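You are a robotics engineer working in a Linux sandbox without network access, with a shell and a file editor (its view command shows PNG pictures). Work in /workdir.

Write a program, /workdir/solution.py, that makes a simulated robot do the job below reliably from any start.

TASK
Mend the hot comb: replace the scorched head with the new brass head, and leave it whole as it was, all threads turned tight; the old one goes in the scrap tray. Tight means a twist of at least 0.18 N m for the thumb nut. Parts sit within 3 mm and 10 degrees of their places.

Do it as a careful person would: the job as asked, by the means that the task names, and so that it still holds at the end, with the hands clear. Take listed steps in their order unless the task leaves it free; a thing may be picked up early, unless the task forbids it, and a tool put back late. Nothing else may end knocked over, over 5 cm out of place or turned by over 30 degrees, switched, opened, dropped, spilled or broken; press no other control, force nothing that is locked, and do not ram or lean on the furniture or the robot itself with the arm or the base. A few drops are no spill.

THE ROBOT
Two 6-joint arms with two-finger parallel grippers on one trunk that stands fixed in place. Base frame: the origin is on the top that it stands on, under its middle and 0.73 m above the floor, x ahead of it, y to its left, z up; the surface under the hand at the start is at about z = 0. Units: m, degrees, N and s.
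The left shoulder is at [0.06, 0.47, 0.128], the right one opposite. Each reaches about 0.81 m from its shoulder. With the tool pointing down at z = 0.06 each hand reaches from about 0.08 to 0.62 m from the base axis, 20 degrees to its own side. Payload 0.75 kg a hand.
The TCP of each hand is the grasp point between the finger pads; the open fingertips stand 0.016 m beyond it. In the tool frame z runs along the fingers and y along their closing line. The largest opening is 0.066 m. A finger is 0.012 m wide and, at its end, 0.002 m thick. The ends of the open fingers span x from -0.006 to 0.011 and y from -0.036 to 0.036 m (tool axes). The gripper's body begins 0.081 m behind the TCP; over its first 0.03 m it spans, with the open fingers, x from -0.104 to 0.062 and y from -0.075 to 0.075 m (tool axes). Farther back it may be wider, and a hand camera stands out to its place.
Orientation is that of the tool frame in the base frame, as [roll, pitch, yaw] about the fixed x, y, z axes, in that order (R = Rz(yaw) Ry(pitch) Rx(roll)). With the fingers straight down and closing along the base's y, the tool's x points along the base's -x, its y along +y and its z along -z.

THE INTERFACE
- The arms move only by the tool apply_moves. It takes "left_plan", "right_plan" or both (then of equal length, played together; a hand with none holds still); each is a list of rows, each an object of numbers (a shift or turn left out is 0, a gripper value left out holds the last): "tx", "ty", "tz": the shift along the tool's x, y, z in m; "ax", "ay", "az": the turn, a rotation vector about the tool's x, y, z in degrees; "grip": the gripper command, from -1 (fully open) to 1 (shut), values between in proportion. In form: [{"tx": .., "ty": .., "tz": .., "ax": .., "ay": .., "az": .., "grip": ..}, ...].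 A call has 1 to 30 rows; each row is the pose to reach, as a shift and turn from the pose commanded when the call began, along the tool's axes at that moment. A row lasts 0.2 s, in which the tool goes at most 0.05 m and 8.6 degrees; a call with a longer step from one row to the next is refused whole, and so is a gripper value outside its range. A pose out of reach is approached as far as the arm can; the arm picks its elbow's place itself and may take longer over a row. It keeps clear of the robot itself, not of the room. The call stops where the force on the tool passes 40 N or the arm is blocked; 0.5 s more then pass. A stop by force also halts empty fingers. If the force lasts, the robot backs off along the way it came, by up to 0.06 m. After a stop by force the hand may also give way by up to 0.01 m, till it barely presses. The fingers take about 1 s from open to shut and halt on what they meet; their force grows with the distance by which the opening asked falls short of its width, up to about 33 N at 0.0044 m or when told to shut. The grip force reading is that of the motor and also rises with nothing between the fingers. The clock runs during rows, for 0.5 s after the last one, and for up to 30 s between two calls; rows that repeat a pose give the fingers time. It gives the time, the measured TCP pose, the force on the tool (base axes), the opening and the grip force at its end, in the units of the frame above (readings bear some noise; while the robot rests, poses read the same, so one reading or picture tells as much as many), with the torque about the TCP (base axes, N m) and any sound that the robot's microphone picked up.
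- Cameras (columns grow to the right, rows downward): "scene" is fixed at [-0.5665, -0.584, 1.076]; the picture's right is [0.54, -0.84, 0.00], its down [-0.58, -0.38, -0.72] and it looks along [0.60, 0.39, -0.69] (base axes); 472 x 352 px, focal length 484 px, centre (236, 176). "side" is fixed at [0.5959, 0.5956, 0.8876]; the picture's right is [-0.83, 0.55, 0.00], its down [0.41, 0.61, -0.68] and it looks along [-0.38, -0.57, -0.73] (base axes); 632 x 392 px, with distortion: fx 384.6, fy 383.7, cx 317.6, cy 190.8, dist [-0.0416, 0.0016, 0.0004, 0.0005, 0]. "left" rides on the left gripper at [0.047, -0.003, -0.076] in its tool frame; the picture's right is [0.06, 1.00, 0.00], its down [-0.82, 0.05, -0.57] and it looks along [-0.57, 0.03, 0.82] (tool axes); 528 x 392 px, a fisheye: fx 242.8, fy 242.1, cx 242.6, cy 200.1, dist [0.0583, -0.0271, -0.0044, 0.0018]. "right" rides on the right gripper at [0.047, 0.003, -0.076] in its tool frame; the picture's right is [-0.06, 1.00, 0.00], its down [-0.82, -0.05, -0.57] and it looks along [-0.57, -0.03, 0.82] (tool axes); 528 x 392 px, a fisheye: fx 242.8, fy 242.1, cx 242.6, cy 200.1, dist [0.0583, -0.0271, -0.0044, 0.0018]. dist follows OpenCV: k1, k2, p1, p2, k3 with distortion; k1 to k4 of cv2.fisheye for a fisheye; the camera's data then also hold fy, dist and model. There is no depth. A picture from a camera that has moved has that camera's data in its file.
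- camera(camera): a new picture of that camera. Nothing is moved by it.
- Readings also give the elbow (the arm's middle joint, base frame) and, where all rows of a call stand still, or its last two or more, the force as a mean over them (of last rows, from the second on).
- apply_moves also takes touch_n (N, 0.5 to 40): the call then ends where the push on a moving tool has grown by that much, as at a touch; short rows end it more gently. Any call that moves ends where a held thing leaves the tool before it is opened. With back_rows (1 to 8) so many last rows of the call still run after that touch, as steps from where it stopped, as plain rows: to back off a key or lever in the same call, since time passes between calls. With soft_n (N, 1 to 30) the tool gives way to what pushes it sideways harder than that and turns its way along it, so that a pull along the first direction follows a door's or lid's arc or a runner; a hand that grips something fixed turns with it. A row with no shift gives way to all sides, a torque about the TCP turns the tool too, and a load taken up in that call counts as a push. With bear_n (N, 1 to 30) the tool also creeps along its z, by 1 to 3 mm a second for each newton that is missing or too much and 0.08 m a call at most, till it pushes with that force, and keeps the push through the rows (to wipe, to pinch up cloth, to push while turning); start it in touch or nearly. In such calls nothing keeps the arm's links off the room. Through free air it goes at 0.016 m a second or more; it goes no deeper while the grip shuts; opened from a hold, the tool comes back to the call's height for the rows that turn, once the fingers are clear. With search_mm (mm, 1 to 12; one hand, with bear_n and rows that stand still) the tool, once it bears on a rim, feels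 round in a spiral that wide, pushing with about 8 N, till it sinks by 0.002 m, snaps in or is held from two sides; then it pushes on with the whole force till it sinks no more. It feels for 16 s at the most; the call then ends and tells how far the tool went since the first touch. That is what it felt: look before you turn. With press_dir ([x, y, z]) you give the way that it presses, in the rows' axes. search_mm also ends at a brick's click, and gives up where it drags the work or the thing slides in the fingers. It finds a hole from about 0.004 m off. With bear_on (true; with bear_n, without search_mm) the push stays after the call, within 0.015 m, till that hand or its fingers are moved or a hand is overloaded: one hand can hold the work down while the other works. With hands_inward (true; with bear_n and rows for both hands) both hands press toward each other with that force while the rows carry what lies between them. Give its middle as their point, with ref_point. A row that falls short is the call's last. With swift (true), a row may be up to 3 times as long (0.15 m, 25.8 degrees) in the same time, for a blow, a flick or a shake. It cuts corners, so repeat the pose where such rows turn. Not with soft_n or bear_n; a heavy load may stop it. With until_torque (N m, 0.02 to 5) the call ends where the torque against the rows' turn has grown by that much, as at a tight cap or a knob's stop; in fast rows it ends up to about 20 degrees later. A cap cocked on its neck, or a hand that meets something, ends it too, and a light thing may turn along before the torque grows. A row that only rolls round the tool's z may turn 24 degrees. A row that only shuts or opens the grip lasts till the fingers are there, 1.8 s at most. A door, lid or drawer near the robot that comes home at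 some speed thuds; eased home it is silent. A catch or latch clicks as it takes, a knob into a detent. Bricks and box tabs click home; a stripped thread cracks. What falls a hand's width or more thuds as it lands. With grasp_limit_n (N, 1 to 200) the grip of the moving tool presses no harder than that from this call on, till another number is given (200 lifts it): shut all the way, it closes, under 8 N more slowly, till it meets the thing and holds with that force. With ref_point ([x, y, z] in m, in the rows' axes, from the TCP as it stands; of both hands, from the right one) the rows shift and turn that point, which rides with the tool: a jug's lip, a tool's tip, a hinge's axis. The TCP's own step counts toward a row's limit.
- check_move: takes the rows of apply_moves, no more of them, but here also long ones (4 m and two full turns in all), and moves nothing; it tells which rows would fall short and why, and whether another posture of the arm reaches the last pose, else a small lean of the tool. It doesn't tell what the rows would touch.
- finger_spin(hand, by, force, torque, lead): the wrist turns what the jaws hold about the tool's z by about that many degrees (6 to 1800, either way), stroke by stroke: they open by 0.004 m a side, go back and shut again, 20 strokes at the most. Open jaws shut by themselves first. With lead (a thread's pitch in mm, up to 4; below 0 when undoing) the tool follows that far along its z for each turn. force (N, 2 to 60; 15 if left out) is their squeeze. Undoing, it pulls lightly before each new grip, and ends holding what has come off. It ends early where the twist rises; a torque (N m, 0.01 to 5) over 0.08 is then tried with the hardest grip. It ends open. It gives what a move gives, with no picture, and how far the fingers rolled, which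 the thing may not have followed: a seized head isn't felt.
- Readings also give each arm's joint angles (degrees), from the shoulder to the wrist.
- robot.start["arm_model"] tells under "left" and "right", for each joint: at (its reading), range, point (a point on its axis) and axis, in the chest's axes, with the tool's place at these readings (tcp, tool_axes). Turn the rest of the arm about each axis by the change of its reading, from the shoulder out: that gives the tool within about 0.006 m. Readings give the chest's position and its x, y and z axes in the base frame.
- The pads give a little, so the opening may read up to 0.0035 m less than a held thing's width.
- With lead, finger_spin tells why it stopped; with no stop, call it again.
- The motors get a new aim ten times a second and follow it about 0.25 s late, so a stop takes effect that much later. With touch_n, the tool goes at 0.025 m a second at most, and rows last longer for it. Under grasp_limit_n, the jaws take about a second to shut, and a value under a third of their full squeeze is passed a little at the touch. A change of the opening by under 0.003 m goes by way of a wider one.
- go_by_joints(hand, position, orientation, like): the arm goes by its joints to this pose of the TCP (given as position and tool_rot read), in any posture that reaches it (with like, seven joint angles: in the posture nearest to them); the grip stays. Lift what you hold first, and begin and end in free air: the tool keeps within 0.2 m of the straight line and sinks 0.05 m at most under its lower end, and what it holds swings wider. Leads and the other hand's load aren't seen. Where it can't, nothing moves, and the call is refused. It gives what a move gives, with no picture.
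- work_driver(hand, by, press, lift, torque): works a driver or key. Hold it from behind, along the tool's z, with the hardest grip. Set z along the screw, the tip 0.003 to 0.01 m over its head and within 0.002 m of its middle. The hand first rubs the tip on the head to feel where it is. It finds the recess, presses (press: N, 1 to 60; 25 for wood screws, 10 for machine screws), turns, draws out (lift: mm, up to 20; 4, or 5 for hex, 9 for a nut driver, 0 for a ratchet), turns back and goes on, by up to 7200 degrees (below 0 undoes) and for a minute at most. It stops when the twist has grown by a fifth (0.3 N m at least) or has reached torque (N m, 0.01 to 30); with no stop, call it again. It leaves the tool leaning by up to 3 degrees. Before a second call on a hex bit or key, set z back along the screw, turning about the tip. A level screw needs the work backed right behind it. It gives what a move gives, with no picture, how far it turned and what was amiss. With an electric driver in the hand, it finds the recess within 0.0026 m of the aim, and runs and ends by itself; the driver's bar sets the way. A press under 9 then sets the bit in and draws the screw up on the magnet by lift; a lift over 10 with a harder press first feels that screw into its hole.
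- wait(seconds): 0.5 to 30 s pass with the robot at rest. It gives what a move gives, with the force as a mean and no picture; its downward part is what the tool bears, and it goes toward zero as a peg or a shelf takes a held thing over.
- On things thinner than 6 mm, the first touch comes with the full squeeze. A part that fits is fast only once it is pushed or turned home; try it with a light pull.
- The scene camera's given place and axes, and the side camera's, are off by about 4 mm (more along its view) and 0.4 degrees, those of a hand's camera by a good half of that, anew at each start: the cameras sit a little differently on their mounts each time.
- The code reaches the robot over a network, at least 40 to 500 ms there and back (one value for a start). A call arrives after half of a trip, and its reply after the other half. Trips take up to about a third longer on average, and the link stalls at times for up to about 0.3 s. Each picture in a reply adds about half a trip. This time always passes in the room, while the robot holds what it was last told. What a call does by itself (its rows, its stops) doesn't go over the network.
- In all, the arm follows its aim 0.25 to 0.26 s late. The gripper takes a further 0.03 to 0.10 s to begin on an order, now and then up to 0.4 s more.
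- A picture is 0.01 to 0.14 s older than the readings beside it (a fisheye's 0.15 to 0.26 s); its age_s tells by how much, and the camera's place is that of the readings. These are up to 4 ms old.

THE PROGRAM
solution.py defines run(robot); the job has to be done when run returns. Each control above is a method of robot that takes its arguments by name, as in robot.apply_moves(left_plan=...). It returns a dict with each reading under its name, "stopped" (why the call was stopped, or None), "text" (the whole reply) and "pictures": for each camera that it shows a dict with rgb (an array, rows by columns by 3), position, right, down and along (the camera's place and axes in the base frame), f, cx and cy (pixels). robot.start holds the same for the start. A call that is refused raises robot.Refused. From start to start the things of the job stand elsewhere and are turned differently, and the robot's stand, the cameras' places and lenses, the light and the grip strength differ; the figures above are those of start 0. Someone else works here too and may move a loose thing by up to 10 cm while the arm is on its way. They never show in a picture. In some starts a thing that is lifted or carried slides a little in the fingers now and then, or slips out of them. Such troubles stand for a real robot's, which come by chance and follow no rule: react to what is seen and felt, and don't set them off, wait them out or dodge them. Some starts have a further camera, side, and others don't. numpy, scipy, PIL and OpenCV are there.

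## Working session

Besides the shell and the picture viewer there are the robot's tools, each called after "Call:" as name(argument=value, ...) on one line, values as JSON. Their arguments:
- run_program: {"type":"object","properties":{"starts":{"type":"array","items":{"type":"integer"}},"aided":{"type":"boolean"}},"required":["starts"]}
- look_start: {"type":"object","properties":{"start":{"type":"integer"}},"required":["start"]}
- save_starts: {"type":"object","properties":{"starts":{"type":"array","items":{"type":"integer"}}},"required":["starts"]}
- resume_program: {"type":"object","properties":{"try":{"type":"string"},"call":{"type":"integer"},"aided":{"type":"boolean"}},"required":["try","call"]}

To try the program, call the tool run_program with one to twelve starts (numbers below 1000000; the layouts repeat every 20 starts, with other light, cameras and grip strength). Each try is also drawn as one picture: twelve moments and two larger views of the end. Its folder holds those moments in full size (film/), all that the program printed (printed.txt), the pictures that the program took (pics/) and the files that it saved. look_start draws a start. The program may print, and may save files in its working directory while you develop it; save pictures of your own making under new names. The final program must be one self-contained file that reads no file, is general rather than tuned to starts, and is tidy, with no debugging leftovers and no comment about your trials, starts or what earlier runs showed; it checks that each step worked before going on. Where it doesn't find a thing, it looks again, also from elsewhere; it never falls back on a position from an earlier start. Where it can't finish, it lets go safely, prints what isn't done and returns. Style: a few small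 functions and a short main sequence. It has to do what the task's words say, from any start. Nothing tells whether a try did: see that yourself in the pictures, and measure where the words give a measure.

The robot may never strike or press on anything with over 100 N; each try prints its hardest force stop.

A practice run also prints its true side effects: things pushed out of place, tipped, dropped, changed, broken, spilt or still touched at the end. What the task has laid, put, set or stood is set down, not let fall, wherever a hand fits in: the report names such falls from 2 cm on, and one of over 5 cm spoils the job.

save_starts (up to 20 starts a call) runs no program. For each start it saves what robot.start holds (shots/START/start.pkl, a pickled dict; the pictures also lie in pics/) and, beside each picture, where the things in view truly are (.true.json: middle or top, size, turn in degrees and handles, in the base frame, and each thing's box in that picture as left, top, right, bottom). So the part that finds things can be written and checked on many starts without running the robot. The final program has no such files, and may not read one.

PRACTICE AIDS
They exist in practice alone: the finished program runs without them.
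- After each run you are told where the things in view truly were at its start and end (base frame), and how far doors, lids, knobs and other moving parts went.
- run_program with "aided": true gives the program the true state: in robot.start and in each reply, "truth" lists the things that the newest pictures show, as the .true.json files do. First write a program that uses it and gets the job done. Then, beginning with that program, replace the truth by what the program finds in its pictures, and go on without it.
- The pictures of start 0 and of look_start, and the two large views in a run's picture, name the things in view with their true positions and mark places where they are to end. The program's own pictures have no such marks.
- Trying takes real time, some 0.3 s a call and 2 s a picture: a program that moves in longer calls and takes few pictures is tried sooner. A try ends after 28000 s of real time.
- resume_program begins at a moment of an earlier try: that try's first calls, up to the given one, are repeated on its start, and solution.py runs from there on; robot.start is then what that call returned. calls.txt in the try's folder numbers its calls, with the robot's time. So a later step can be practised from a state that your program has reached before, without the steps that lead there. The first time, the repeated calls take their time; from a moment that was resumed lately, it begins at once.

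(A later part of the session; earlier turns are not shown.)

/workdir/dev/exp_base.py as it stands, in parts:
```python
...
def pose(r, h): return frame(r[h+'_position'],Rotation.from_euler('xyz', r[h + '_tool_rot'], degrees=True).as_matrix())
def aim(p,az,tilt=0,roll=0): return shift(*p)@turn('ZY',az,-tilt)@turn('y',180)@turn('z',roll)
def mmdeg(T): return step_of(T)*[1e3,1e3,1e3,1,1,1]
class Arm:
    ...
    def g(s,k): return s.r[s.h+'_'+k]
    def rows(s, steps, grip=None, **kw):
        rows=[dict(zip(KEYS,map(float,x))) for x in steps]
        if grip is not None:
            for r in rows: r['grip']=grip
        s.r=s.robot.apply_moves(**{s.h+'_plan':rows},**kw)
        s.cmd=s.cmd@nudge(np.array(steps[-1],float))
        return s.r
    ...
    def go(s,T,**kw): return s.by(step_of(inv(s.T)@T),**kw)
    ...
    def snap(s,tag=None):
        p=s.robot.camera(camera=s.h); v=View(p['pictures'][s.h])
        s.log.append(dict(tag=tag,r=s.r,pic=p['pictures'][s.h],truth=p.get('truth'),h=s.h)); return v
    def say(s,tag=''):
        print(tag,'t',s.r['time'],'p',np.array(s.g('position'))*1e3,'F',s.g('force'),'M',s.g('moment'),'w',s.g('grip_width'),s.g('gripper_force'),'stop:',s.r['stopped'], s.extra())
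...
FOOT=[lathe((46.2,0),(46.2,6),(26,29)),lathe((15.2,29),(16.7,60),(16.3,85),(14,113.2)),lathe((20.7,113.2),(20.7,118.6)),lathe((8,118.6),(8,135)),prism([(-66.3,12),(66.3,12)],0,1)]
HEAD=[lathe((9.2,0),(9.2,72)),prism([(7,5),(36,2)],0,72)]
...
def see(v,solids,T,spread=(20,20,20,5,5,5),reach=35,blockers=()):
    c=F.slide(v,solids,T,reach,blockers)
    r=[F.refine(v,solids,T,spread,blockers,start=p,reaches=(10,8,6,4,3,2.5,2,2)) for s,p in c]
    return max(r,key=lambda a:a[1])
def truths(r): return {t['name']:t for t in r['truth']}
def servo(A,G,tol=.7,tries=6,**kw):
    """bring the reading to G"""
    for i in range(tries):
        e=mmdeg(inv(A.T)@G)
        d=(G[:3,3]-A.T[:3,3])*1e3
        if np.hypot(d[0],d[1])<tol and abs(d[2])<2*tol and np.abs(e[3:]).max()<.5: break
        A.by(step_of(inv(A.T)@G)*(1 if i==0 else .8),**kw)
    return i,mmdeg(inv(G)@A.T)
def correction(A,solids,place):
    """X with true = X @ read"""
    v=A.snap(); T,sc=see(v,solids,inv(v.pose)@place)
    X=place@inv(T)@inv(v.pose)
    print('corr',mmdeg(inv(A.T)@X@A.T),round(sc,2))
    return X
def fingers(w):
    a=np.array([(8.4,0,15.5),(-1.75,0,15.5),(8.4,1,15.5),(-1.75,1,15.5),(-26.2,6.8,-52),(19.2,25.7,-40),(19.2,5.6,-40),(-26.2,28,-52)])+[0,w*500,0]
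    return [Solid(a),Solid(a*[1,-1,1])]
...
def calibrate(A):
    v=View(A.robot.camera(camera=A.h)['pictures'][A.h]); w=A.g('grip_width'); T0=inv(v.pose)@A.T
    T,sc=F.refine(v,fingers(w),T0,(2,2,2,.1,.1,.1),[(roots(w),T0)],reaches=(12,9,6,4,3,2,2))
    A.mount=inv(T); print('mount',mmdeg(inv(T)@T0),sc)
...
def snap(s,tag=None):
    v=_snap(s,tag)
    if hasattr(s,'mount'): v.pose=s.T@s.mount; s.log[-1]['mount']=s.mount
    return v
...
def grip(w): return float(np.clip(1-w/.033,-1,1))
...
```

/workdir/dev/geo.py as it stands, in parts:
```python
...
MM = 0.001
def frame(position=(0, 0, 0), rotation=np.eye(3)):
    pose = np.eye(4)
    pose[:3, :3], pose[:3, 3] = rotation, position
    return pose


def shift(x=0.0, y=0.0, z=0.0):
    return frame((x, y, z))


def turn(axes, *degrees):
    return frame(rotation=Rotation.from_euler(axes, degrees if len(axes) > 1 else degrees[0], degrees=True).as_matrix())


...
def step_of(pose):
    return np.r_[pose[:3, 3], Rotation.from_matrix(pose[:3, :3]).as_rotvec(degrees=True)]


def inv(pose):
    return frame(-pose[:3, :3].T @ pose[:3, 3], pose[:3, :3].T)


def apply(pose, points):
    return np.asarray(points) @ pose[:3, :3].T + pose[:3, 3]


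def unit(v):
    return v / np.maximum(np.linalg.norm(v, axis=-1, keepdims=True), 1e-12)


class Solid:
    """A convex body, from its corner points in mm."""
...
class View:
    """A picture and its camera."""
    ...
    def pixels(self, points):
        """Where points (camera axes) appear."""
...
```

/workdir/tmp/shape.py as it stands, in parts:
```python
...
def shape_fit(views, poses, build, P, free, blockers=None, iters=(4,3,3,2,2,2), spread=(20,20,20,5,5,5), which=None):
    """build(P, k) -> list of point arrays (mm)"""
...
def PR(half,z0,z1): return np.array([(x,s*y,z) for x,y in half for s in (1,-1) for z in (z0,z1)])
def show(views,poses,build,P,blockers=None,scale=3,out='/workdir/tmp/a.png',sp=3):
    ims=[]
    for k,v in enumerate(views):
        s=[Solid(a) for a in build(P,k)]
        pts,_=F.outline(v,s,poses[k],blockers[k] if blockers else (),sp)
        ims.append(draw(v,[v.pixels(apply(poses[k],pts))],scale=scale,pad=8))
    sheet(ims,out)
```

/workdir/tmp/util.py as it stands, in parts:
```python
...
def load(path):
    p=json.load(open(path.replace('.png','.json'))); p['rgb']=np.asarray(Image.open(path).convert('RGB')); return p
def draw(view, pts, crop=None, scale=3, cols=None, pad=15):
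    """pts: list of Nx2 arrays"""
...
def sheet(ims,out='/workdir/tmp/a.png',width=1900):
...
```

View /workdir/tmp/a.png

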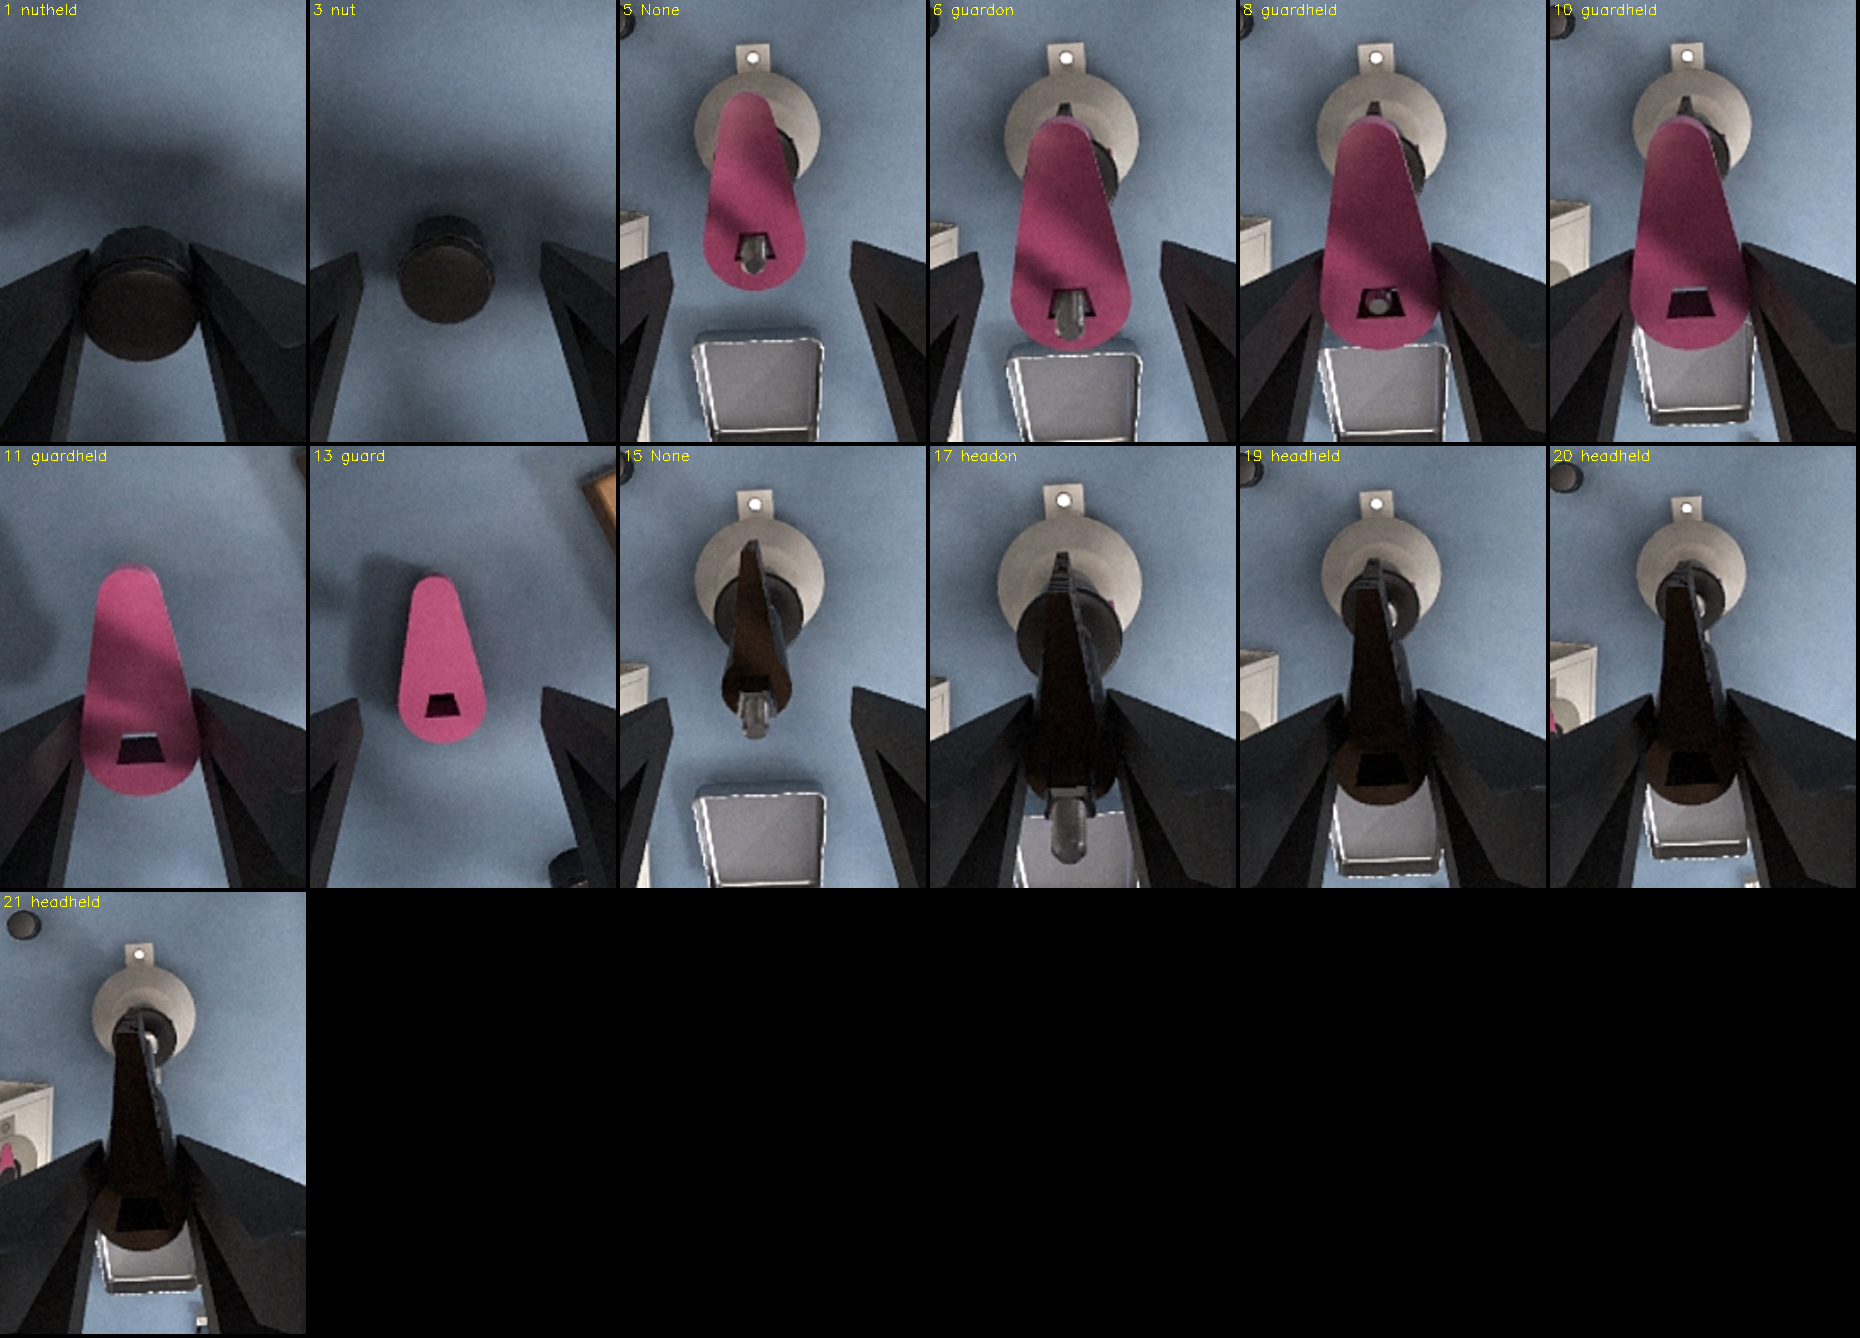

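```bash
cd /workdir
cat > solution.py <<'E'
import sys; sys.path.insert(0,'/workdir/dev')
from exp_base import *
Z6=np.zeros(6)
def run(robot):
    c=np.array([.246,-.085,0]); comb=shift(c[0],c[1])@turn('z',-100)
    A=Arm(robot,'right'); A.mount=pickle.load(open('/workdir/runs/005_start7/log.pkl','rb'))[-1]['mount']
    def vert(dz,**kw): A.go(shift(z=dz)@A.T,**kw)
    X=correction(A,FOOT,comb)
    A.go(inv(X)@aim([.40,-.40,.32],20)); A.go(inv(X)@aim([.40,-.40,.09],20,-2))
    vert(-.04,step=.004,touch_n=8); A.rows([Z6],grip=-1); vert(.25)
    def tour(A,views):
        for az,tilt,back,z in views:
            u=np.array([np.cos(np.radians(az)),np.sin(np.radians(az)),0])
            A.go(aim(c+[0,0,z]-back*u,az,tilt)); A.snap('rod'); print(az,tilt,back,z,A.g('joint angles'),A.r['stopped'])
    tour(A,[(60,0,.1,.3),(60,0,0,.27),(0,0,0,.27),(-60,0,0,.27),(-100,0,.03,.27),(-20,0,0,.27),(100,0,0,.27),(150,0,0,.27),(80,15,.02,.27),(80,30,.03,.25),(80,45,.04,.22),(40,45,.04,.22),(20,30,.04,.22),(10,20,.05,.22),(60,20,.12,.12),(60,0,.14,.14),(60,0,.14,.33)])
    A.go(aim([.3,-.45,.33],0))
    B=Arm(robot,'left'); B.r=A.r
    B.go(aim([.2,.3,.36],-50,10)); calibrate(B)
    tour(B,[(-70,15,.18,.33),(-70,30,.05,.28),(-70,45,.04,.24),(-100,45,.04,.24),(-40,40,.04,.24),(-70,60,.06,.18),(-70,30,.14,.15),(-70,10,.2,.15),(-70,10,.2,.34)])
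    B.go(aim([.25,.45,.35],0))
    pickle.dump(A.log+B.log,open('log.pkl','wb'))
E
```

```text
(no output)
```

Call:
resume_program(try="runs/006_start7", call=163, aided=true)

```text
start 7: the program ran to its end; ended at 567 s after 62 calls; force stops 0; side effects: none; picture: runs/007_start7/film.png
truly, at the start (base frame, m): brass head middle [0.132, -0.204, 0.036], turned -149.0 degrees; heat guard middle [0.244, -0.098, 0.213], turned -100.0 degrees; thumb nut middle [0.246, -0.085, 0.229], turned -100.0 degrees; scorched head middle [0.244, -0.098, 0.171], turned -100.0 degrees; scrap top [0.301, 0.159, 0.004], turned -100.0 degrees; black hair swatch middle [0.262, 0.339, 0.009], turned 176.0 degrees; peg block middle [0.212, -0.272, 0.017], turned -100.0 degrees; scrap tray middle [0.301, 0.159, 0.013], turned -100.0 degrees
truly, at the end (base frame, m): brass head middle [0.132, -0.204, 0.036], turned -149.0 degrees; heat guard middle [0.3, -0.309, 0.006], turned -130.0 degrees; thumb nut middle [0.323, -0.195, 0.01], turned 72.0 degrees; scorched head middle [0.37, -0.403, 0.036], turned -160.0 degrees; scrap top [0.301, 0.159, 0.004], turned -100.0 degrees; black hair swatch middle [0.262, 0.339, 0.009], turned 176.0 degrees; peg block middle [0.212, -0.272, 0.017], turned -100.0 degrees
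corr [-0.97 -0.68  2.    1.16  1.57 -2.4 ] 0.72
60 0 0.1 0.3 [65.9, -4.3, 0.0, 82.0, -0.7, 103.0, 5.9] None
60 0 0 0.27 [64.5, 15.1, 0.0, 61.7, -0.3, 103.1, 4.5] None
0 0 0 0.27 [64.2, 15.6, 0.0, 60.9, 0.2, 103.6, 63.2] None
-60 0 0 0.27 [64.0, 15.6, 0.0, 61.9, 0.2, 102.8, 124.2] None
-100 0 0.03 0.27 [65.0, 21.4, 0.0, 51.4, -0.1, 106.8, 165.3] None
-20 0 0 0.27 [64.6, 16.4, 0.0, 61.7, 0.1, 102.8, 84.9] None
100 0 0 0.27 [64.4, 14.8, 0.0, 62.2, -0.2, 102.9, -35.7] None
150 0 0 0.27 [64.3, 14.7, 0.0, 62.2, -0.2, 102.9, -86.0] None
80 15 0.02 0.27 [60.7, 0.7, 0.0, 82.5, 5.3, 83.0, -19.6] None
80 30 0.03 0.25 [57.6, -10.4, 0.0, 102.0, 12.5, 61.0, -25.8] None
80 45 0.04 0.22 [53.5, -17.9, 0.0, 121.6, 30.6, 38.2, -44.8] None
40 45 0.04 0.22 [80.0, -15.6, 0.0, 119.2, -39.4, 45.8, 61.1] None
20 30 0.04 0.22 [81.0, -2.8, 0.0, 100.0, -28.0, 69.6, 67.3] None
10 20 0.05 0.22 [79.0, 2.5, 0.0, 90.8, -18.9, 79.8, 71.2] None
60 20 0.12 0.12 [68.3, -16.9, 0.0, 131.6, -4.1, 46.0, 11.1] None
60 0 0.14 0.14 [65.9, -11.5, 0.0, 119.4, 0.3, 71.5, 5.8] None
60 0 0.14 0.33 [65.8, -9.9, 0.0, 81.7, 0.2, 108.5, 5.9] None
mount [ 0.52  1.81 -0.54 -0.   -0.02 -0.03] 0.7163598867753097
-70 15 0.18 0.33 [72.3, 2.2, 0.0, 68.8, -1.2, 94.2, 2.4] None
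-70 30 0.05 0.28 [72.4, 16.6, 0.0, 62.9, -1.1, 71.2, 2.1] None
-70 45 0.04 0.24 [72.1, 10.7, 0.0, 86.3, -2.1, 38.5, 3.1] None
-100 45 0.04 0.24 [59.9, 13.6, 0.0, 79.6, 33.9, 53.5, -52.4] None
-40 40 0.04 0.24 [82.6, 17.9, 0.0, 72.3, -29.0, 60.9, 49.8] None
-70 60 0.06 0.18 [72.5, 6.6, 0.0, 111.6, -44.5, 4.3, 46.1] None
-70 30 0.14 0.15 [72.5, 0.3, 0.0, 110.8, -1.7, 38.9, 2.7] None
-70 10 0.2 0.15 [72.4, -0.2, 0.0, 105.4, -0.5, 63.9, 2.5] None
-70 10 0.2 0.34 [72.3, 2.6, 0.0, 65.1, -0.3, 102.1, 2.2] None
```

```bash
cd /workdir; tail -1 runs/007_start7/calls.txt; python3 - <<'E'
import sys; sys.path.insert(0,'/workdir/tmp')
from util import *
L=pickle.load(open('/workdir/runs/007_start7/log.pkl','rb'))
ims=[]
for i,e in enumerate(L):
    if i in (2,4,9,10,11,13,14,20,21,23):
        im=cv2.resize(np.ascontiguousarray(e['pic']['rgb'][0:330,205:295]),None,fx=2.05,fy=2.05,interpolation=cv2.INTER_CUBIC); cv2.putText(im,f"{i} {e['tag']}",(2,14),0,.5,(255,255,0)); ims.append(im)
sheet(ims)
E
```

```text
225 566.8 s apply_moves
```

View /workdir/tmp/a.png

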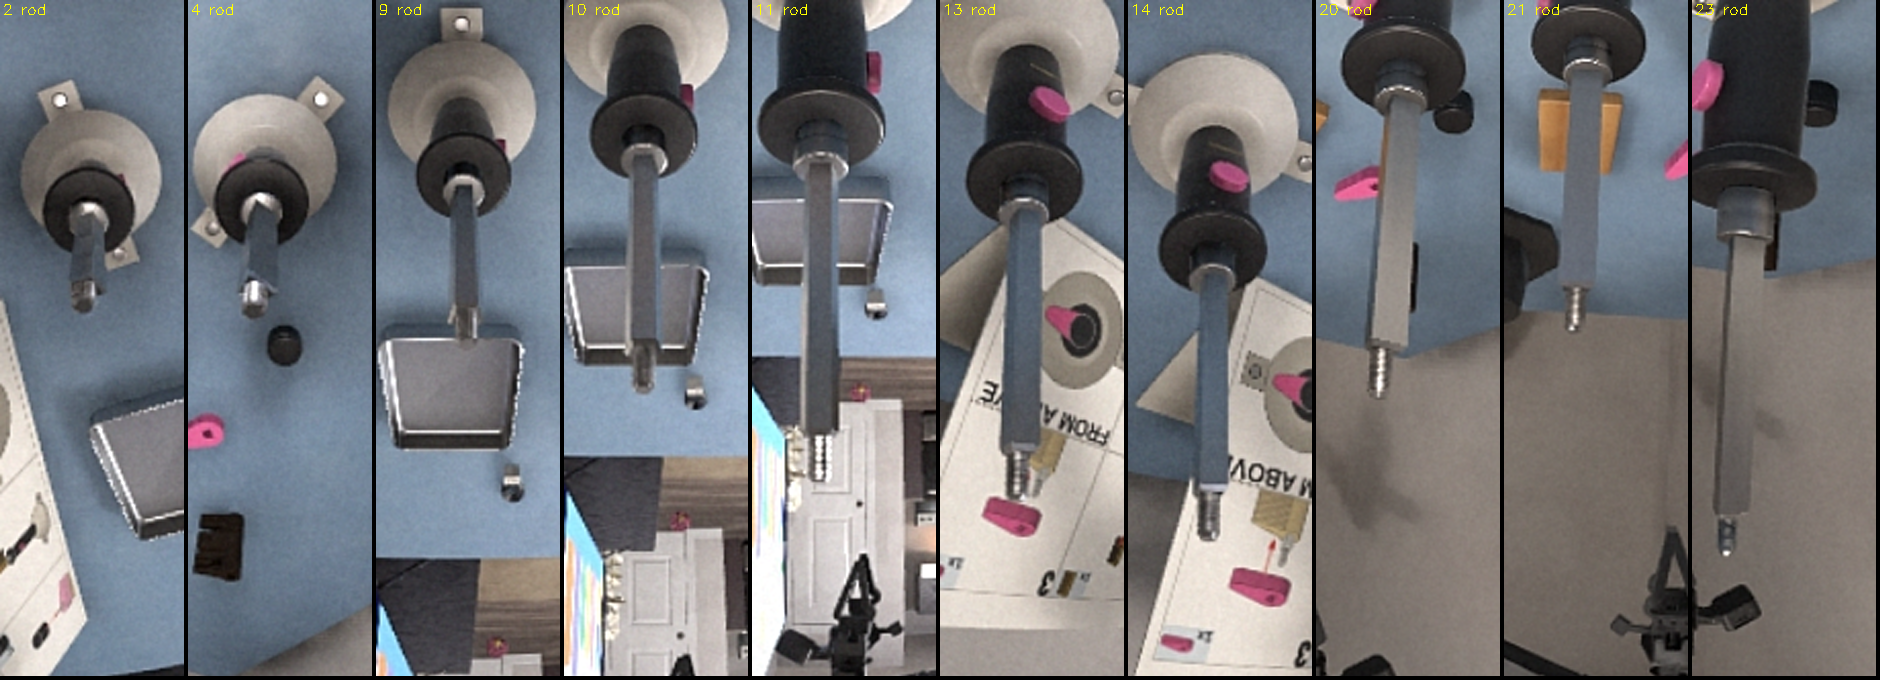

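```bash
cd /workdir/tmp; cat > t6.py <<'E'
from shape import *
import exp_base as E
P=dict(fr=46.2,fz=6,fr2=26,fz2=29,h0=15.2,h1=16.7,h2=16.3,h3=14,hz=29,cr=20.7,cz0=113.2,cz1=118.6,er=8,ez=135,ll=66.3,lw=12,lz=1,xa=3.2,ya=2.6,xb=-3.2,yb=4.4,rz=217,sr=2.5,sz=227,tr=1.5,tz=229.5)
def build(P,k):
    g=type('g',(),P)
    return [L((g.fr,0),(g.fr,g.fz),(g.fr2,g.fz2)),L((g.h0,g.hz),(g.h1,60),(g.h2,85),(g.h3,g.cz0)),L((g.cr,g.cz0),(g.cr,g.cz1)),L((g.er,g.cz1),(g.er,g.ez)),PR([(-g.ll,g.lw),(g.ll,g.lw)],0,g.lz),
      PR([(g.xa,g.ya),(g.xb,g.yb)],g.ez,g.rz),L((g.sr,g.rz),(g.sr,g.sz),(g.tr,g.tz))]
comb=shift(.246,-.085)@turn('z',-100)
Lg=[e for e in pickle.load(open('/workdir/runs/007_start7/log.pkl','rb')) if e['tag']=='rod']
views=[View(e['pic']) for e in Lg]
S=[Solid(a) for a in build(P,0)]
poses=[];bl=[]
for v,e in zip(views,Lg):
    v.pose=E.pose(e['r'],e['h'])@e['mount']; bl.append([(E.fingers(.066),inv(e['mount']))])
    T,sc=E.see(v,S,inv(v.pose)@comb); poses.append(T)
P,poses=shape_fit(views,poses,build,P,[k for k in P if k not in('ez','lz')],bl)
out=[]
for v,T,e in zip(views,poses,Lg):
    true=comb@inv(T)@inv(e['mount']); R=E.pose(e['r'],e['h']); out.append((e['h'],e['r'][e['h']+'_joint angles'],R,true))
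    print(e['h'][0],np.round(e['r'][e['h']+'_joint angles']).astype(int),((true[:3,3]-R[:3,3])*1e3).round(1), step_of(true@inv(R))[3:].round(2))
pickle.dump(out,open('obs7.pkl','wb'))
ks=[1,3,9,12,18,19,22]
show([views[k] for k in ks],[poses[k] for k in ks],build,P,scale=2.6)
E
python3 t6.py
```

```text
scores [0.77 0.78 0.79 0.79 0.82 0.76 0.79 0.81 0.73 0.69 0.64 0.72 0.75 0.74 0.74 0.75 0.77 0.72 0.68 0.54 0.64 0.72 0.7  0.69 0.67 0.73]
fr=46.91(0.14), fz=5.92(0.29), fr2=27.03(1.71), fz2=29.58(1.91), h0=15.37(0.12), h1=16.76(0.10), h2=16.45(0.11), h3=14.40(0.21), hz=29.87(0.30), cr=21.11(0.09), cz0=114.35(0.13), cz1=119.20(0.10), er=8.54(0.05), ll=67.19(0.21), lw=12.14(0.07), xa=3.67(0.06), ya=3.40(0.03), xb=-3.82(0.06), yb=5.12(0.04), rz=219.34(0.31), sr=2.81(0.05), sz=228.98(0.78), tr=2.19(0.07), tz=232.06(0.37)
r [ 66  -4   0  82  -1 103   6] [ 0.6 -3.8  4.9] [-1.59 -0.9   2.47]
r [ 64  15   0  62   0 103   4] [ 1.1 -0.7  2.1] [-1.55 -0.85  2.57]
r [ 64  16   0  61   0 104  63] [-0.3 -0.4  2.4] [-1.58 -0.77  2.67]
r [ 64  16   0  62   0 103 124] [0.6 0.1 1.7] [-1.49 -0.6   2.73]
r [ 65  21   0  51   0 107 165] [1.2 0.7 1.9] [-1.41 -0.65  2.28]
r [ 65  16   0  62   0 103  85] [ 0.3 -0.   2.4] [-1.68 -0.88  2.66]
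r [ 64  15   0  62   0 103 -36] [ 0.8 -1.9  2.6] [-1.66 -0.86  2.82]
r [ 64  15   0  62   0 103 -86] [ 1.5 -0.9  2.3] [-1.39 -0.87  2.64]
r [ 61   1   0  82   5  83 -20] [ 1.2 -3.1  2. ] [-1.15 -1.47  2.71]
r [ 58 -10   0 102  12  61 -26] [-5.2 -2.2 -0.9] [-1.48 -1.37 -7.44]
r [ 54 -18   0 122  31  38 -45] [-7.4 -0.4 -3.3] [-1.17 -1.6  -7.24]
r [ 80 -16   0 119 -39  46  61] [ 0.7 -1.5  2.2] [-2.58 -2.38  1.32]
r [ 81  -3   0 100 -28  70  67] [-0.4 -1.   2.2] [-2.49 -1.56  2.02]
r [ 79   2   0  91 -19  80  71] [-1.1 -1.1  2.3] [-2.13 -1.11  2.27]
r [ 68 -17   0 132  -4  46  11] [ 0.5 -4.5 -0.7] [-2.18 -1.25  2.93]
r [ 66 -12   0 119   0  72   6] [ 0.6 -6.3  0.9] [-1.74 -0.75  3.16]
r [ 66 -10   0  82   0 108   6] [ 0. -4.  7.] [-1.68 -0.77  2.38]
l [72  2  0 69 -1 94  2] [-5.   5.2  9.5] [-0.64  1.07 -0.54]
l [72 17  0 63 -1 71  2] [-2.   3.3  6.5] [-0.91  0.9  -0.13]
l [72 11  0 86 -2 38  3] [8.2 5.  5.7] [ -0.32   0.22 -15.35]
l [ 60  14   0  80  34  54 -52] [0.1 0.5 5.7] [-1.29  0.8   0.38]
l [ 83  18   0  72 -29  61  50] [-1.2  3.9  3. ] [-0.3   0.81 -0.42]
l [ 72   7   0 112 -44   4  46] [3.9 3.8 3.2] [-0.25  0.51 -1.35]
l [ 72   0   0 111  -2  39   3] [-2.8  3.4  3.5] [-0.38  1.13  0.78]
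l [ 72   0   0 105   0  64   2] [-5.   4.7  4.5] [-0.47  1.32  0.54]
l [ 72   3   0  65   0 102   2] [-4.4  6.7 10. ] [-0.83  1.24 -0.49]
```

View /workdir/tmp/a.png

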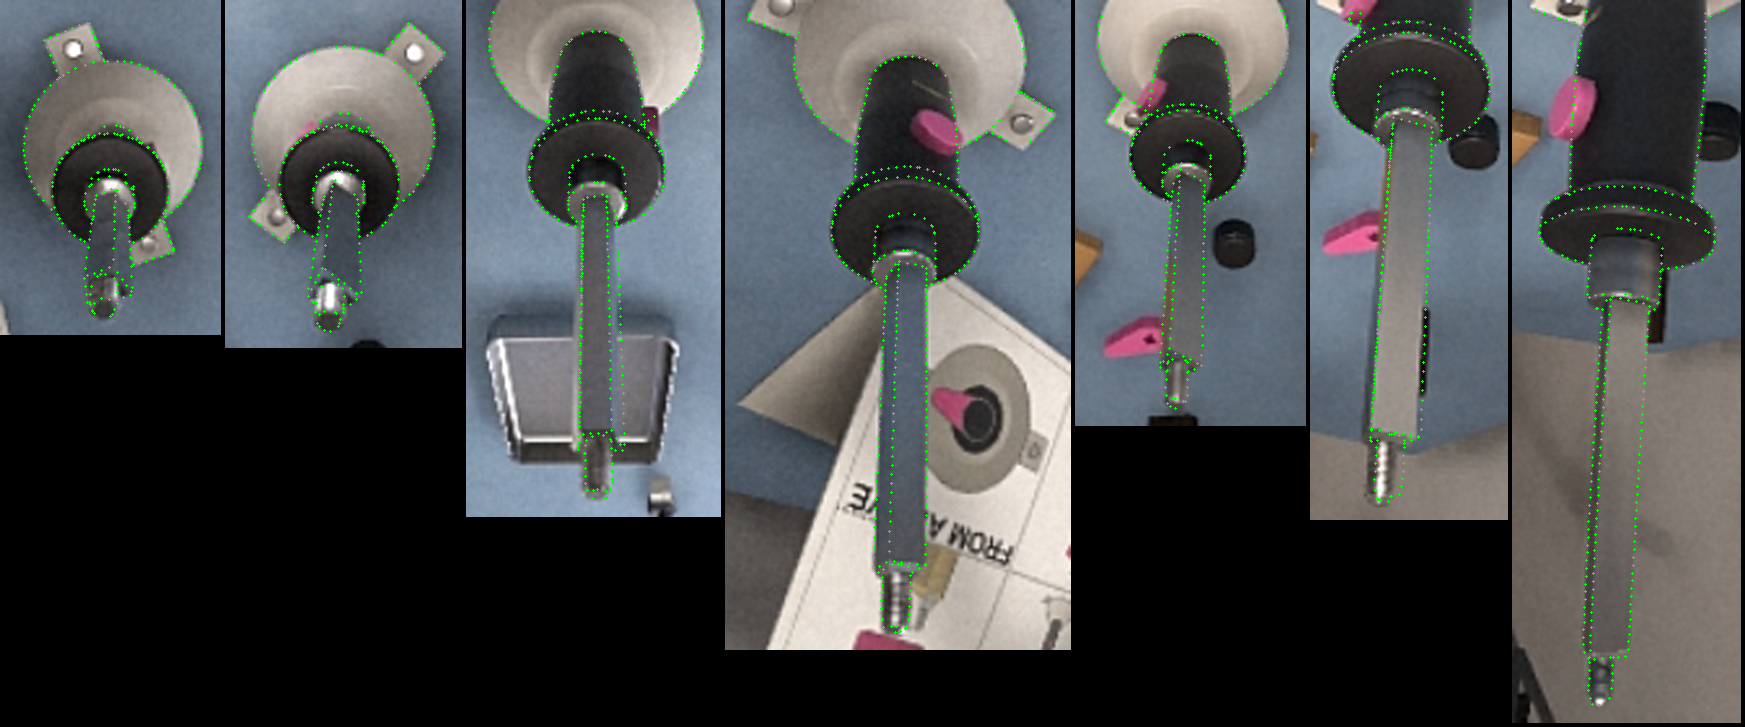

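```bash
cd /workdir/tmp; cat > t7.py <<'E'
from util import *
st=pickle.load(open('/workdir/shots/7/start.pkl','rb'))
J6=[0,1,3,4,5,6]
class Kin:
    def __init__(s,m):
        s.q0=np.array(m['at'])[J6]; s.p=np.array(m['point'])[J6]+[0,0,.128]; s.a=unit(np.array(m['axis'])[J6])
        s.T0=frame(np.array(m['tcp'])+[0,0,.128],Rotation.from_matrix(np.array(m['tool_axes']).T).as_matrix())
    def fk(s,q):
        T=np.eye(4);P=[];A=[]
        for p,a,d in zip(s.p,s.a,q-s.q0):
            P.append(apply(T,p));A.append(T[:3,:3]@a)
            R=Rotation.from_rotvec(a*d,degrees=True).as_matrix(); T=T@frame(p-R@p,R)
        return T@s.T0,np.array(P),np.array(A)
obs=pickle.load(open('obs7.pkl','rb'))
for h in ('right','left'):
    K=Kin(st['arm_model'][h]); rows=[]
    for hh,q,R,true in obs:
        if hh!=h: continue
        e=np.r_[(true[:3,3]-R[:3,3])*1e3,step_of(true@inv(R))[3:]]
        if abs(e[5])>5: continue
        q=np.array(q)[J6]; T,P,A=K.fk(q)
        J=np.vstack([np.cross(A,T[:3,3]-P).T*1e3*np.pi/180,A.T])
        com=[((P[1]+P[2])/2,.8,2),((P[2]+P[4])/2,.8,4),(apply(T,[-.01,0,-.11]),1.,6)]
        tau=np.array([sum(A[j]@np.cross(c-P[j],[0,0,-9.8*m]) for c,m,n in com if j<n) for j in range(6)])
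        rows.append((q,e,J,tau,(T[:3,3]-R[:3,3])*1e3))
        print(np.linalg.solve(J,e).round(2),tau.round(2),q.round(),((T[:3,3]-R[:3,3])*1e3).round(1))
    W=np.array([1,1,1,4,4,2])/.7
    for name,f in dict(off=lambda q,J,t:J*2, flex=lambda q,J,t:np.c_[J*2,J*t*[0,.3,.3,1,1,1]], gear=lambda q,J,t:np.c_[J*2,J*(q-[65,0,80,0,80,0])*.01],
          both=lambda q,J,t:np.c_[J*2,J*t*[0,.3,.3,1,1,1],J*(q-[65,0,80,0,80,0])*.01],
          base=lambda q,J,t:np.c_[J*2,J*t*[0,.3,.3,1,1,1],np.eye(6)[:,:3]*3],
          all=lambda q,J,t:np.c_[J*2,J*t*[0,.3,.3,1,1,1],J*(q-[65,0,80,0,80,0])*.01,np.eye(6)*[3,3,3,.3,.3,.3]]).items():
        Phi=np.vstack([f(q,J,t)*W[:,None] for q,e,J,t,_ in rows]); y=np.concatenate([e*W for q,e,J,t,_ in rows])
        x=np.linalg.solve(Phi.T@Phi+np.eye(Phi.shape[1]),Phi.T@y)
        print(h,name,((y-Phi@x).reshape(-1,6)/W).std(0).round(2),x.round(1))
E
python3 t7.py
```

```text
[ 0.55  0.29 -1.26 -1.54  2.03 -2.28] [ 0.    4.9   4.11  0.02  0.09 -0.  ] [ 66.  -4.  82.  -1. 103.   6.] [0.1 0.3 0.2]
[ 0.5   0.91 -1.73 -1.47  1.84 -2.42] [ 0.    7.03  4.11  0.01  0.1  -0.  ] [ 64.  15.  62.  -0. 103.   4.] [-0.   0.   0.2]
[ 0.65  0.93 -1.85 -1.42  2.01 -2.34] [0.   7.02 4.05 0.08 0.04 0.  ] [ 64.  16.  61.   0. 104.  63.] [-0.4  0.3  0. ]
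[ 0.49  1.07 -1.9  -1.23  1.92 -2.51] [ 0.    6.93  3.96  0.08 -0.06 -0.  ] [ 64.  16.  62.   0. 103. 124.] [-0.2 -0.3  0. ]
[ 0.42  1.44 -2.66 -1.23  2.22 -2.22] [ 0.    7.4   3.84  0.02 -0.09  0.  ] [ 65.  21.  51.  -0. 107. 165.] [-0.3  0.1  0.2]
[ 0.68  1.09 -2.07 -1.58  2.13 -2.31] [ 0.    7.08  4.02  0.09 -0.01 -0.  ] [ 65.  16.  62.   0. 103.  85.] [-0.1  0.2 -0.5]
[ 0.49  0.74 -1.58 -1.53  1.95 -2.68] [ 0.    6.99  4.09 -0.05  0.08 -0.  ] [ 64.  15.  62.  -0. 103. -36.] [-0.2  0.5 -0.3]
[ 0.41  0.8  -1.62 -1.42  1.69 -2.56] [ 0.    6.9   4.02 -0.09  0.01 -0.  ] [ 64.  15.  62.  -0. 103. -86.] [-0.2  0.4 -0.1]
[ 0.23  0.01 -0.55 -1.22  1.08 -2.62] [ 0.    5.75  4.39 -0.11  0.3   0.  ] [ 61.   1.  82.   5.  83. -20.] [0.1 0.  0.6]
[ 0.72  0.25 -0.58 -1.39  1.95 -2.1 ] [0.   4.03 4.53 0.43 0.35 0.  ] [ 80. -16. 119. -39.  46.  61.] [-0.4  0.   0.1]
[ 0.72  0.44 -0.72 -1.29  1.72 -2.24] [ 0.    5.3   4.34  0.46  0.2  -0.  ] [ 81.  -3. 100. -28.  70.  67.] [ 0.1 -0.2 -0.3]
[ 0.74  0.42 -0.81 -1.21  1.68 -2.13] [0.   5.81 4.25 0.37 0.13 0.  ] [ 79.   2.  91. -19.  80.  71.] [ 0.2 -0.1 -0.1]
[ 0.21  0.05 -0.2  -1.21  1.59 -2.45] [0.   3.47 4.12 0.05 0.38 0.  ] [ 68. -17. 132.  -4.  46.  11.] [-0.2 -0.2 -0.4]
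[ 0.32 -0.24  0.04 -1.44  1.5  -2.39] [0.   3.99 4.02 0.01 0.11 0.  ] [ 66. -12. 119.   0.  72.   6.] [0.  0.2 0.3]
[ 0.64  0.56 -1.97 -1.47  2.64 -2.2 ] [0.   4.16 4.   0.01 0.09 0.  ] [ 66. -10.  82.   0. 108.   6.] [ 0.3  0.1 -0.1]
right off [1.19 2.27 1.68 0.2  0.14 0.14] [ 0.2  0.2 -0.4 -0.7  0.7 -1.2]
right flex [0.83 1.79 1.56 0.29 0.15 0.15] [ 0.3  0.1 -0.5 -0.7  0.7 -1.2  0.   0.1  0.   1.   2.  -0. ]
right gear [0.67 0.73 0.55 0.2  0.1  0.16] [ 0.2  0.2 -0.7 -0.7  0.9 -1.2  1.   2.8  2.4 -0.6  0.6  0. ]
right both [0.58 0.71 0.42 0.21 0.1  0.16] [ 0.2 -0.3 -0.6 -0.7  0.9 -1.2  0.   0.7 -0.1  0.9  0.   0.   0.8  0.8  2.5  0.5  0.7  0. ]
right base [0.8  1.06 1.52 0.25 0.15 0.22] [ 0.2 -0.3  0.8 -0.7  0.2 -1.2  0.   0.2 -0.5  0.9  1.3  0.   0.3  1.   1.7]
right all [0.51 0.7  0.39 0.19 0.1  0.13] [ 0.3 -0.2 -0.3 -0.5  0.8 -1.2  0.   0.6 -0.5  0.9  0.3  0.   0.9  0.9  2.4  0.5  1.   0.   0.6 -0.4  0.5  0.  -1.3 -0.6]
[-0.23 -0.89 -0.76  1.37  1.37 -0.36] [ 0.    5.74  4.21  0.02  0.32 -0.  ] [72.  2. 69. -1. 94.  2.] [ 0.4  0.3 -0.4]
[-0.36 -1.05  0.49  1.3  -0.03 -0.29] [ 0.    7.64  4.56  0.02  0.52 -0.  ] [72. 17. 63. -1. 71.  2.] [ 0.2 -0.1  0. ]
[-0.39 -0.57  0.4   1.61 -0.4  -0.46] [ 0.    7.42  4.65 -0.44  0.44 -0.  ] [ 60.  14.  80.  34.  54. -52.] [ 0.5 -0.1  0.3]
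[-0.3  -1.1   0.91  1.19 -0.35 -0.72] [0.   7.81 4.6  0.42 0.42 0.  ] [ 83.  18.  72. -29.  61.  50.] [-0.1 -0.2  0.6]
[ -1.58  -0.75   0.35  28.99  -1.77 -29.96] [ 0.    6.45  4.43  0.04  0.56 -0.  ] [ 72.   7. 112. -44.   4.  46.] [ 0.3  0.2 -0.2]
[-0.1  -0.98  0.46  1.13  0.5   0.29] [ 0.    5.68  4.36  0.02  0.52 -0.  ] [ 72.   0. 111.  -2.  39.   3.] [ 0.3  0.1 -0.1]
[-0.17 -1.34  0.72  1.46  0.57 -0.02] [0.   5.5  4.23 0.01 0.26 0.  ] [ 72.  -0. 105.  -0.  64.   2.] [ 0.2  0.1 -0.4]
[-0.5  -1.11 -0.62  1.62  1.31 -0.38] [0.   5.64 4.06 0.01 0.25 0.  ] [ 72.   3.  65.  -0. 102.   2.] [0.  0.3 0. ]
left off [1.32 1.39 2.94 0.2  0.17 0.9 ] [-0.2 -0.5  0.2  0.7  0.2 -0.3]
left flex [1.35 1.15 2.48 0.3  0.17 0.86] [-0.2 -0.9 -0.6  0.7  0.4 -0.3  0.   0.4  1.2 -0.2 -1.  -0. ]
left gear [1.09 0.9  1.17 0.17 0.14 0.7 ] [-0.2 -0.6 -0.   0.7  0.4 -0.3  0.8  3.5  2.3  0.2  1.2 -0.6]
left both [1.11 0.85 0.74 0.18 0.17 0.67] [-0.2 -1.4 -0.5  0.8  0.5 -0.3  0.   1.   0.8  0.5 -0.6  0.   0.8 -0.2  2.3  0.9  1.2 -0.4]
left base [1.29 1.26 2.45 0.3  0.16 0.81] [-0.2 -0.9 -0.4  0.8  0.3 -0.3  0.   0.4  1.1 -0.3 -1.1  0.  -0.2  0.   0.7]
left all [0.93 0.79 0.64 0.15 0.17 0.68] [-0.3 -0.9 -0.6  0.7  0.6 -0.2  0.   0.9  0.1  0.5 -0.4  0.   0.2 -0.2  2.5  0.7  1.3 -0.7 -1.   1.2  0.4 -0.6 -0.1 -1. ]
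```

```bash
cd /workdir
cat > solution.py <<'E'
import sys; sys.path.insert(0,'/workdir/dev')
from exp_base import *
Z6=np.zeros(6)
def run(robot):
    c=np.array([.246,-.085,0]); comb=shift(c[0],c[1])@turn('z',-100)
    Lg=pickle.load(open('/workdir/runs/007_start7/log.pkl','rb'))
    A=Arm(robot,'right'); A.mount=Lg[0]['mount']; B=Arm(robot,'left'); B.mount=Lg[-1]['mount']
    u=lambda az:np.array([np.cos(np.radians(az)),np.sin(np.radians(az)),0])
    def vert(dz,**kw): A.go(shift(z=dz)@A.T,**kw)
    B.go(aim([.2,.12,.4],-90,55))
    for az in (0,90):
        A.go(aim([.2,-.17,.36],az)); B.r=A.r; B.snap('gripper'); B.log[-1]['other']=A.T
    B.go(aim([.25,.45,.35],0)); A.r=B.r
    for tag,p,views in (('guard',[.302,-.297,0],[(50,0,0,.06),(-20,20,.02,.05),(100,35,.02,.05)]),('nut',[.323,-.195,0],[(50,0,0,.06),(50,40,.02,.05)])):
        for az,tilt,back,z in views: A.go(aim(np.array(p)+[0,0,z]-back*u(az),az,tilt)); A.snap(tag)
    A.go(aim([.3,-.25,.2],60))
    b=np.array([.132,-.204,0])-.0135*u(-149)
    for az,tilt,back,z in [(80,0,0,.2),(120,0,0,.11),(120,20,.02,.1),(60,20,.02,.1),(-20,0,.0,.11),(31,0,0,.1)]:
        A.go(aim(b+[0,0,z]-back*u(az),az,tilt)); v=A.snap('brass')
    head=shift(*b)@turn('z',-149)
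    T,sc=see(v,HEAD,inv(v.pose)@head,(10,10,5,2,2,5)); X=head@inv(T)@inv(v.pose); print(sc,mmdeg(inv(A.T)@X@A.T))
    A.rows([Z6],grip=grip(.04))
    print(servo(A,inv(X)@aim(b+[0,0,.062],31))); A.snap('brass')
    A.rows([Z6],grip=1); A.say(); vert(.05); A.snap('brassheld'); print(truths(A.log[-1]).get('brass head'))
    A.go(aim(b+[0,0,.32],60)); A.go(aim(c+[0,0,.31],80)); A.snap('brassheld'); print(truths(A.log[-1]).get('brass head'))
    pickle.dump(A.log+B.log,open('log.pkl','wb'))
E
```

```text
(no output)
```

Call:
resume_program(try="runs/007_start7", call=225, aided=true)

```text
start 7: the program ran to its end; ended at 632 s after 39 calls; force stops 0; side effects: hc head is still touched; picture: runs/008_start7/film.png
truly, at the start (base frame, m): brass head middle [0.132, -0.204, 0.036], turned -149.0 degrees; heat guard middle [0.244, -0.098, 0.213], turned -100.0 degrees; thumb nut middle [0.246, -0.085, 0.229], turned -100.0 degrees; scorched head middle [0.244, -0.098, 0.171], turned -100.0 degrees; scrap top [0.301, 0.159, 0.004], turned -100.0 degrees; black hair swatch middle [0.262, 0.339, 0.009], turned 176.0 degrees; peg block middle [0.212, -0.272, 0.017], turned -100.0 degrees; scrap tray middle [0.301, 0.159, 0.013], turned -100.0 degrees
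truly, at the end (base frame, m): brass head middle [0.246, -0.097, 0.28], turned -98.0 degrees; heat guard middle [0.3, -0.309, 0.006], turned -130.0 degrees; thumb nut middle [0.323, -0.195, 0.01], turned 72.0 degrees; scorched head middle [0.37, -0.403, 0.036], turned -160.0 degrees; scrap top [0.301, 0.159, 0.004], turned -100.0 degrees; peg block middle [0.212, -0.272, 0.017], turned -100.0 degrees; black hair swatch middle [0.262, 0.339, 0.009], turned 176.0 degrees; scrap tray middle [0.301, 0.159, 0.013], turned -100.0 degrees; leaflet middle [0.514, 0.115, 0.133], turned -112.0 degrees
0.6058512243964536 [-1.92 -3.52  3.19  1.05  0.5  -2.71]
(2, array([-0.26, -0.59,  0.19, -0.06, -0.02, -0.02]))
 t 625.3 p [ 139.4 -194.2   64.5] F [0.5, -0.9, 4.7] M [-0.15, 0.15, -0.01] w 0.0176 31.2 stop: None []
{'name': 'brass head', 'centre': [0.13, -0.208, 0.077], 'size': [0.045, 0.018, 0.072], 'yaw': -149.0, 'tilt': 3, 'foot_top_z': [0.041, 0.114]}
{'name': 'brass head', 'centre': [0.246, -0.097, 0.28], 'size': [0.045, 0.018, 0.072], 'yaw': -98.0, 'tilt': 2, 'foot_top_z': [0.243, 0.317]}
```

```bash
cd /workdir; tail -1 runs/008_start7/calls.txt; python3 - <<'E'
import sys; sys.path.insert(0,'/workdir/tmp')
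from util import *
import exp_base as E
L=pickle.load(open('/workdir/runs/008_start7/log.pkl','rb'))
ims=[]
for i,e in enumerate(L):
    if e['tag']=='gripper':
        v=View(e['pic']); T=inv(v.pose)@e['other']
        g=np.array([(x,y,z) for z in np.arange(-200,21,20) for x,y in [(a,0) for a in np.arange(-120,121,20)]])*MM if i==len(L)-2 else np.array([(0,y,z) for z in np.arange(-200,21,20) for y in np.arange(-120,121,20)])*MM
        v.rgb=(255*(v.rgb/255.)**.6).astype(np.uint8)
        ims.append(draw(v,[v.pixels(apply(T,g)),v.pixels(apply(T,[[0,0,0],[0,0,-.08]]))],scale=3,pad=10))
for i,e in enumerate(L):
    if e['tag'].startswith('brass'):
        im=cv2.resize(np.ascontiguousarray(e['pic']['rgb'][30:250,190:310]),None,fx=1.7,fy=1.7,interpolation=cv2.INTER_CUBIC); cv2.putText(im,f"{i} {e['tag']}",(2,14),0,.5,(255,255,0)); ims.append(im)
sheet(ims)
E
```

```text
264 631.6 s camera
```

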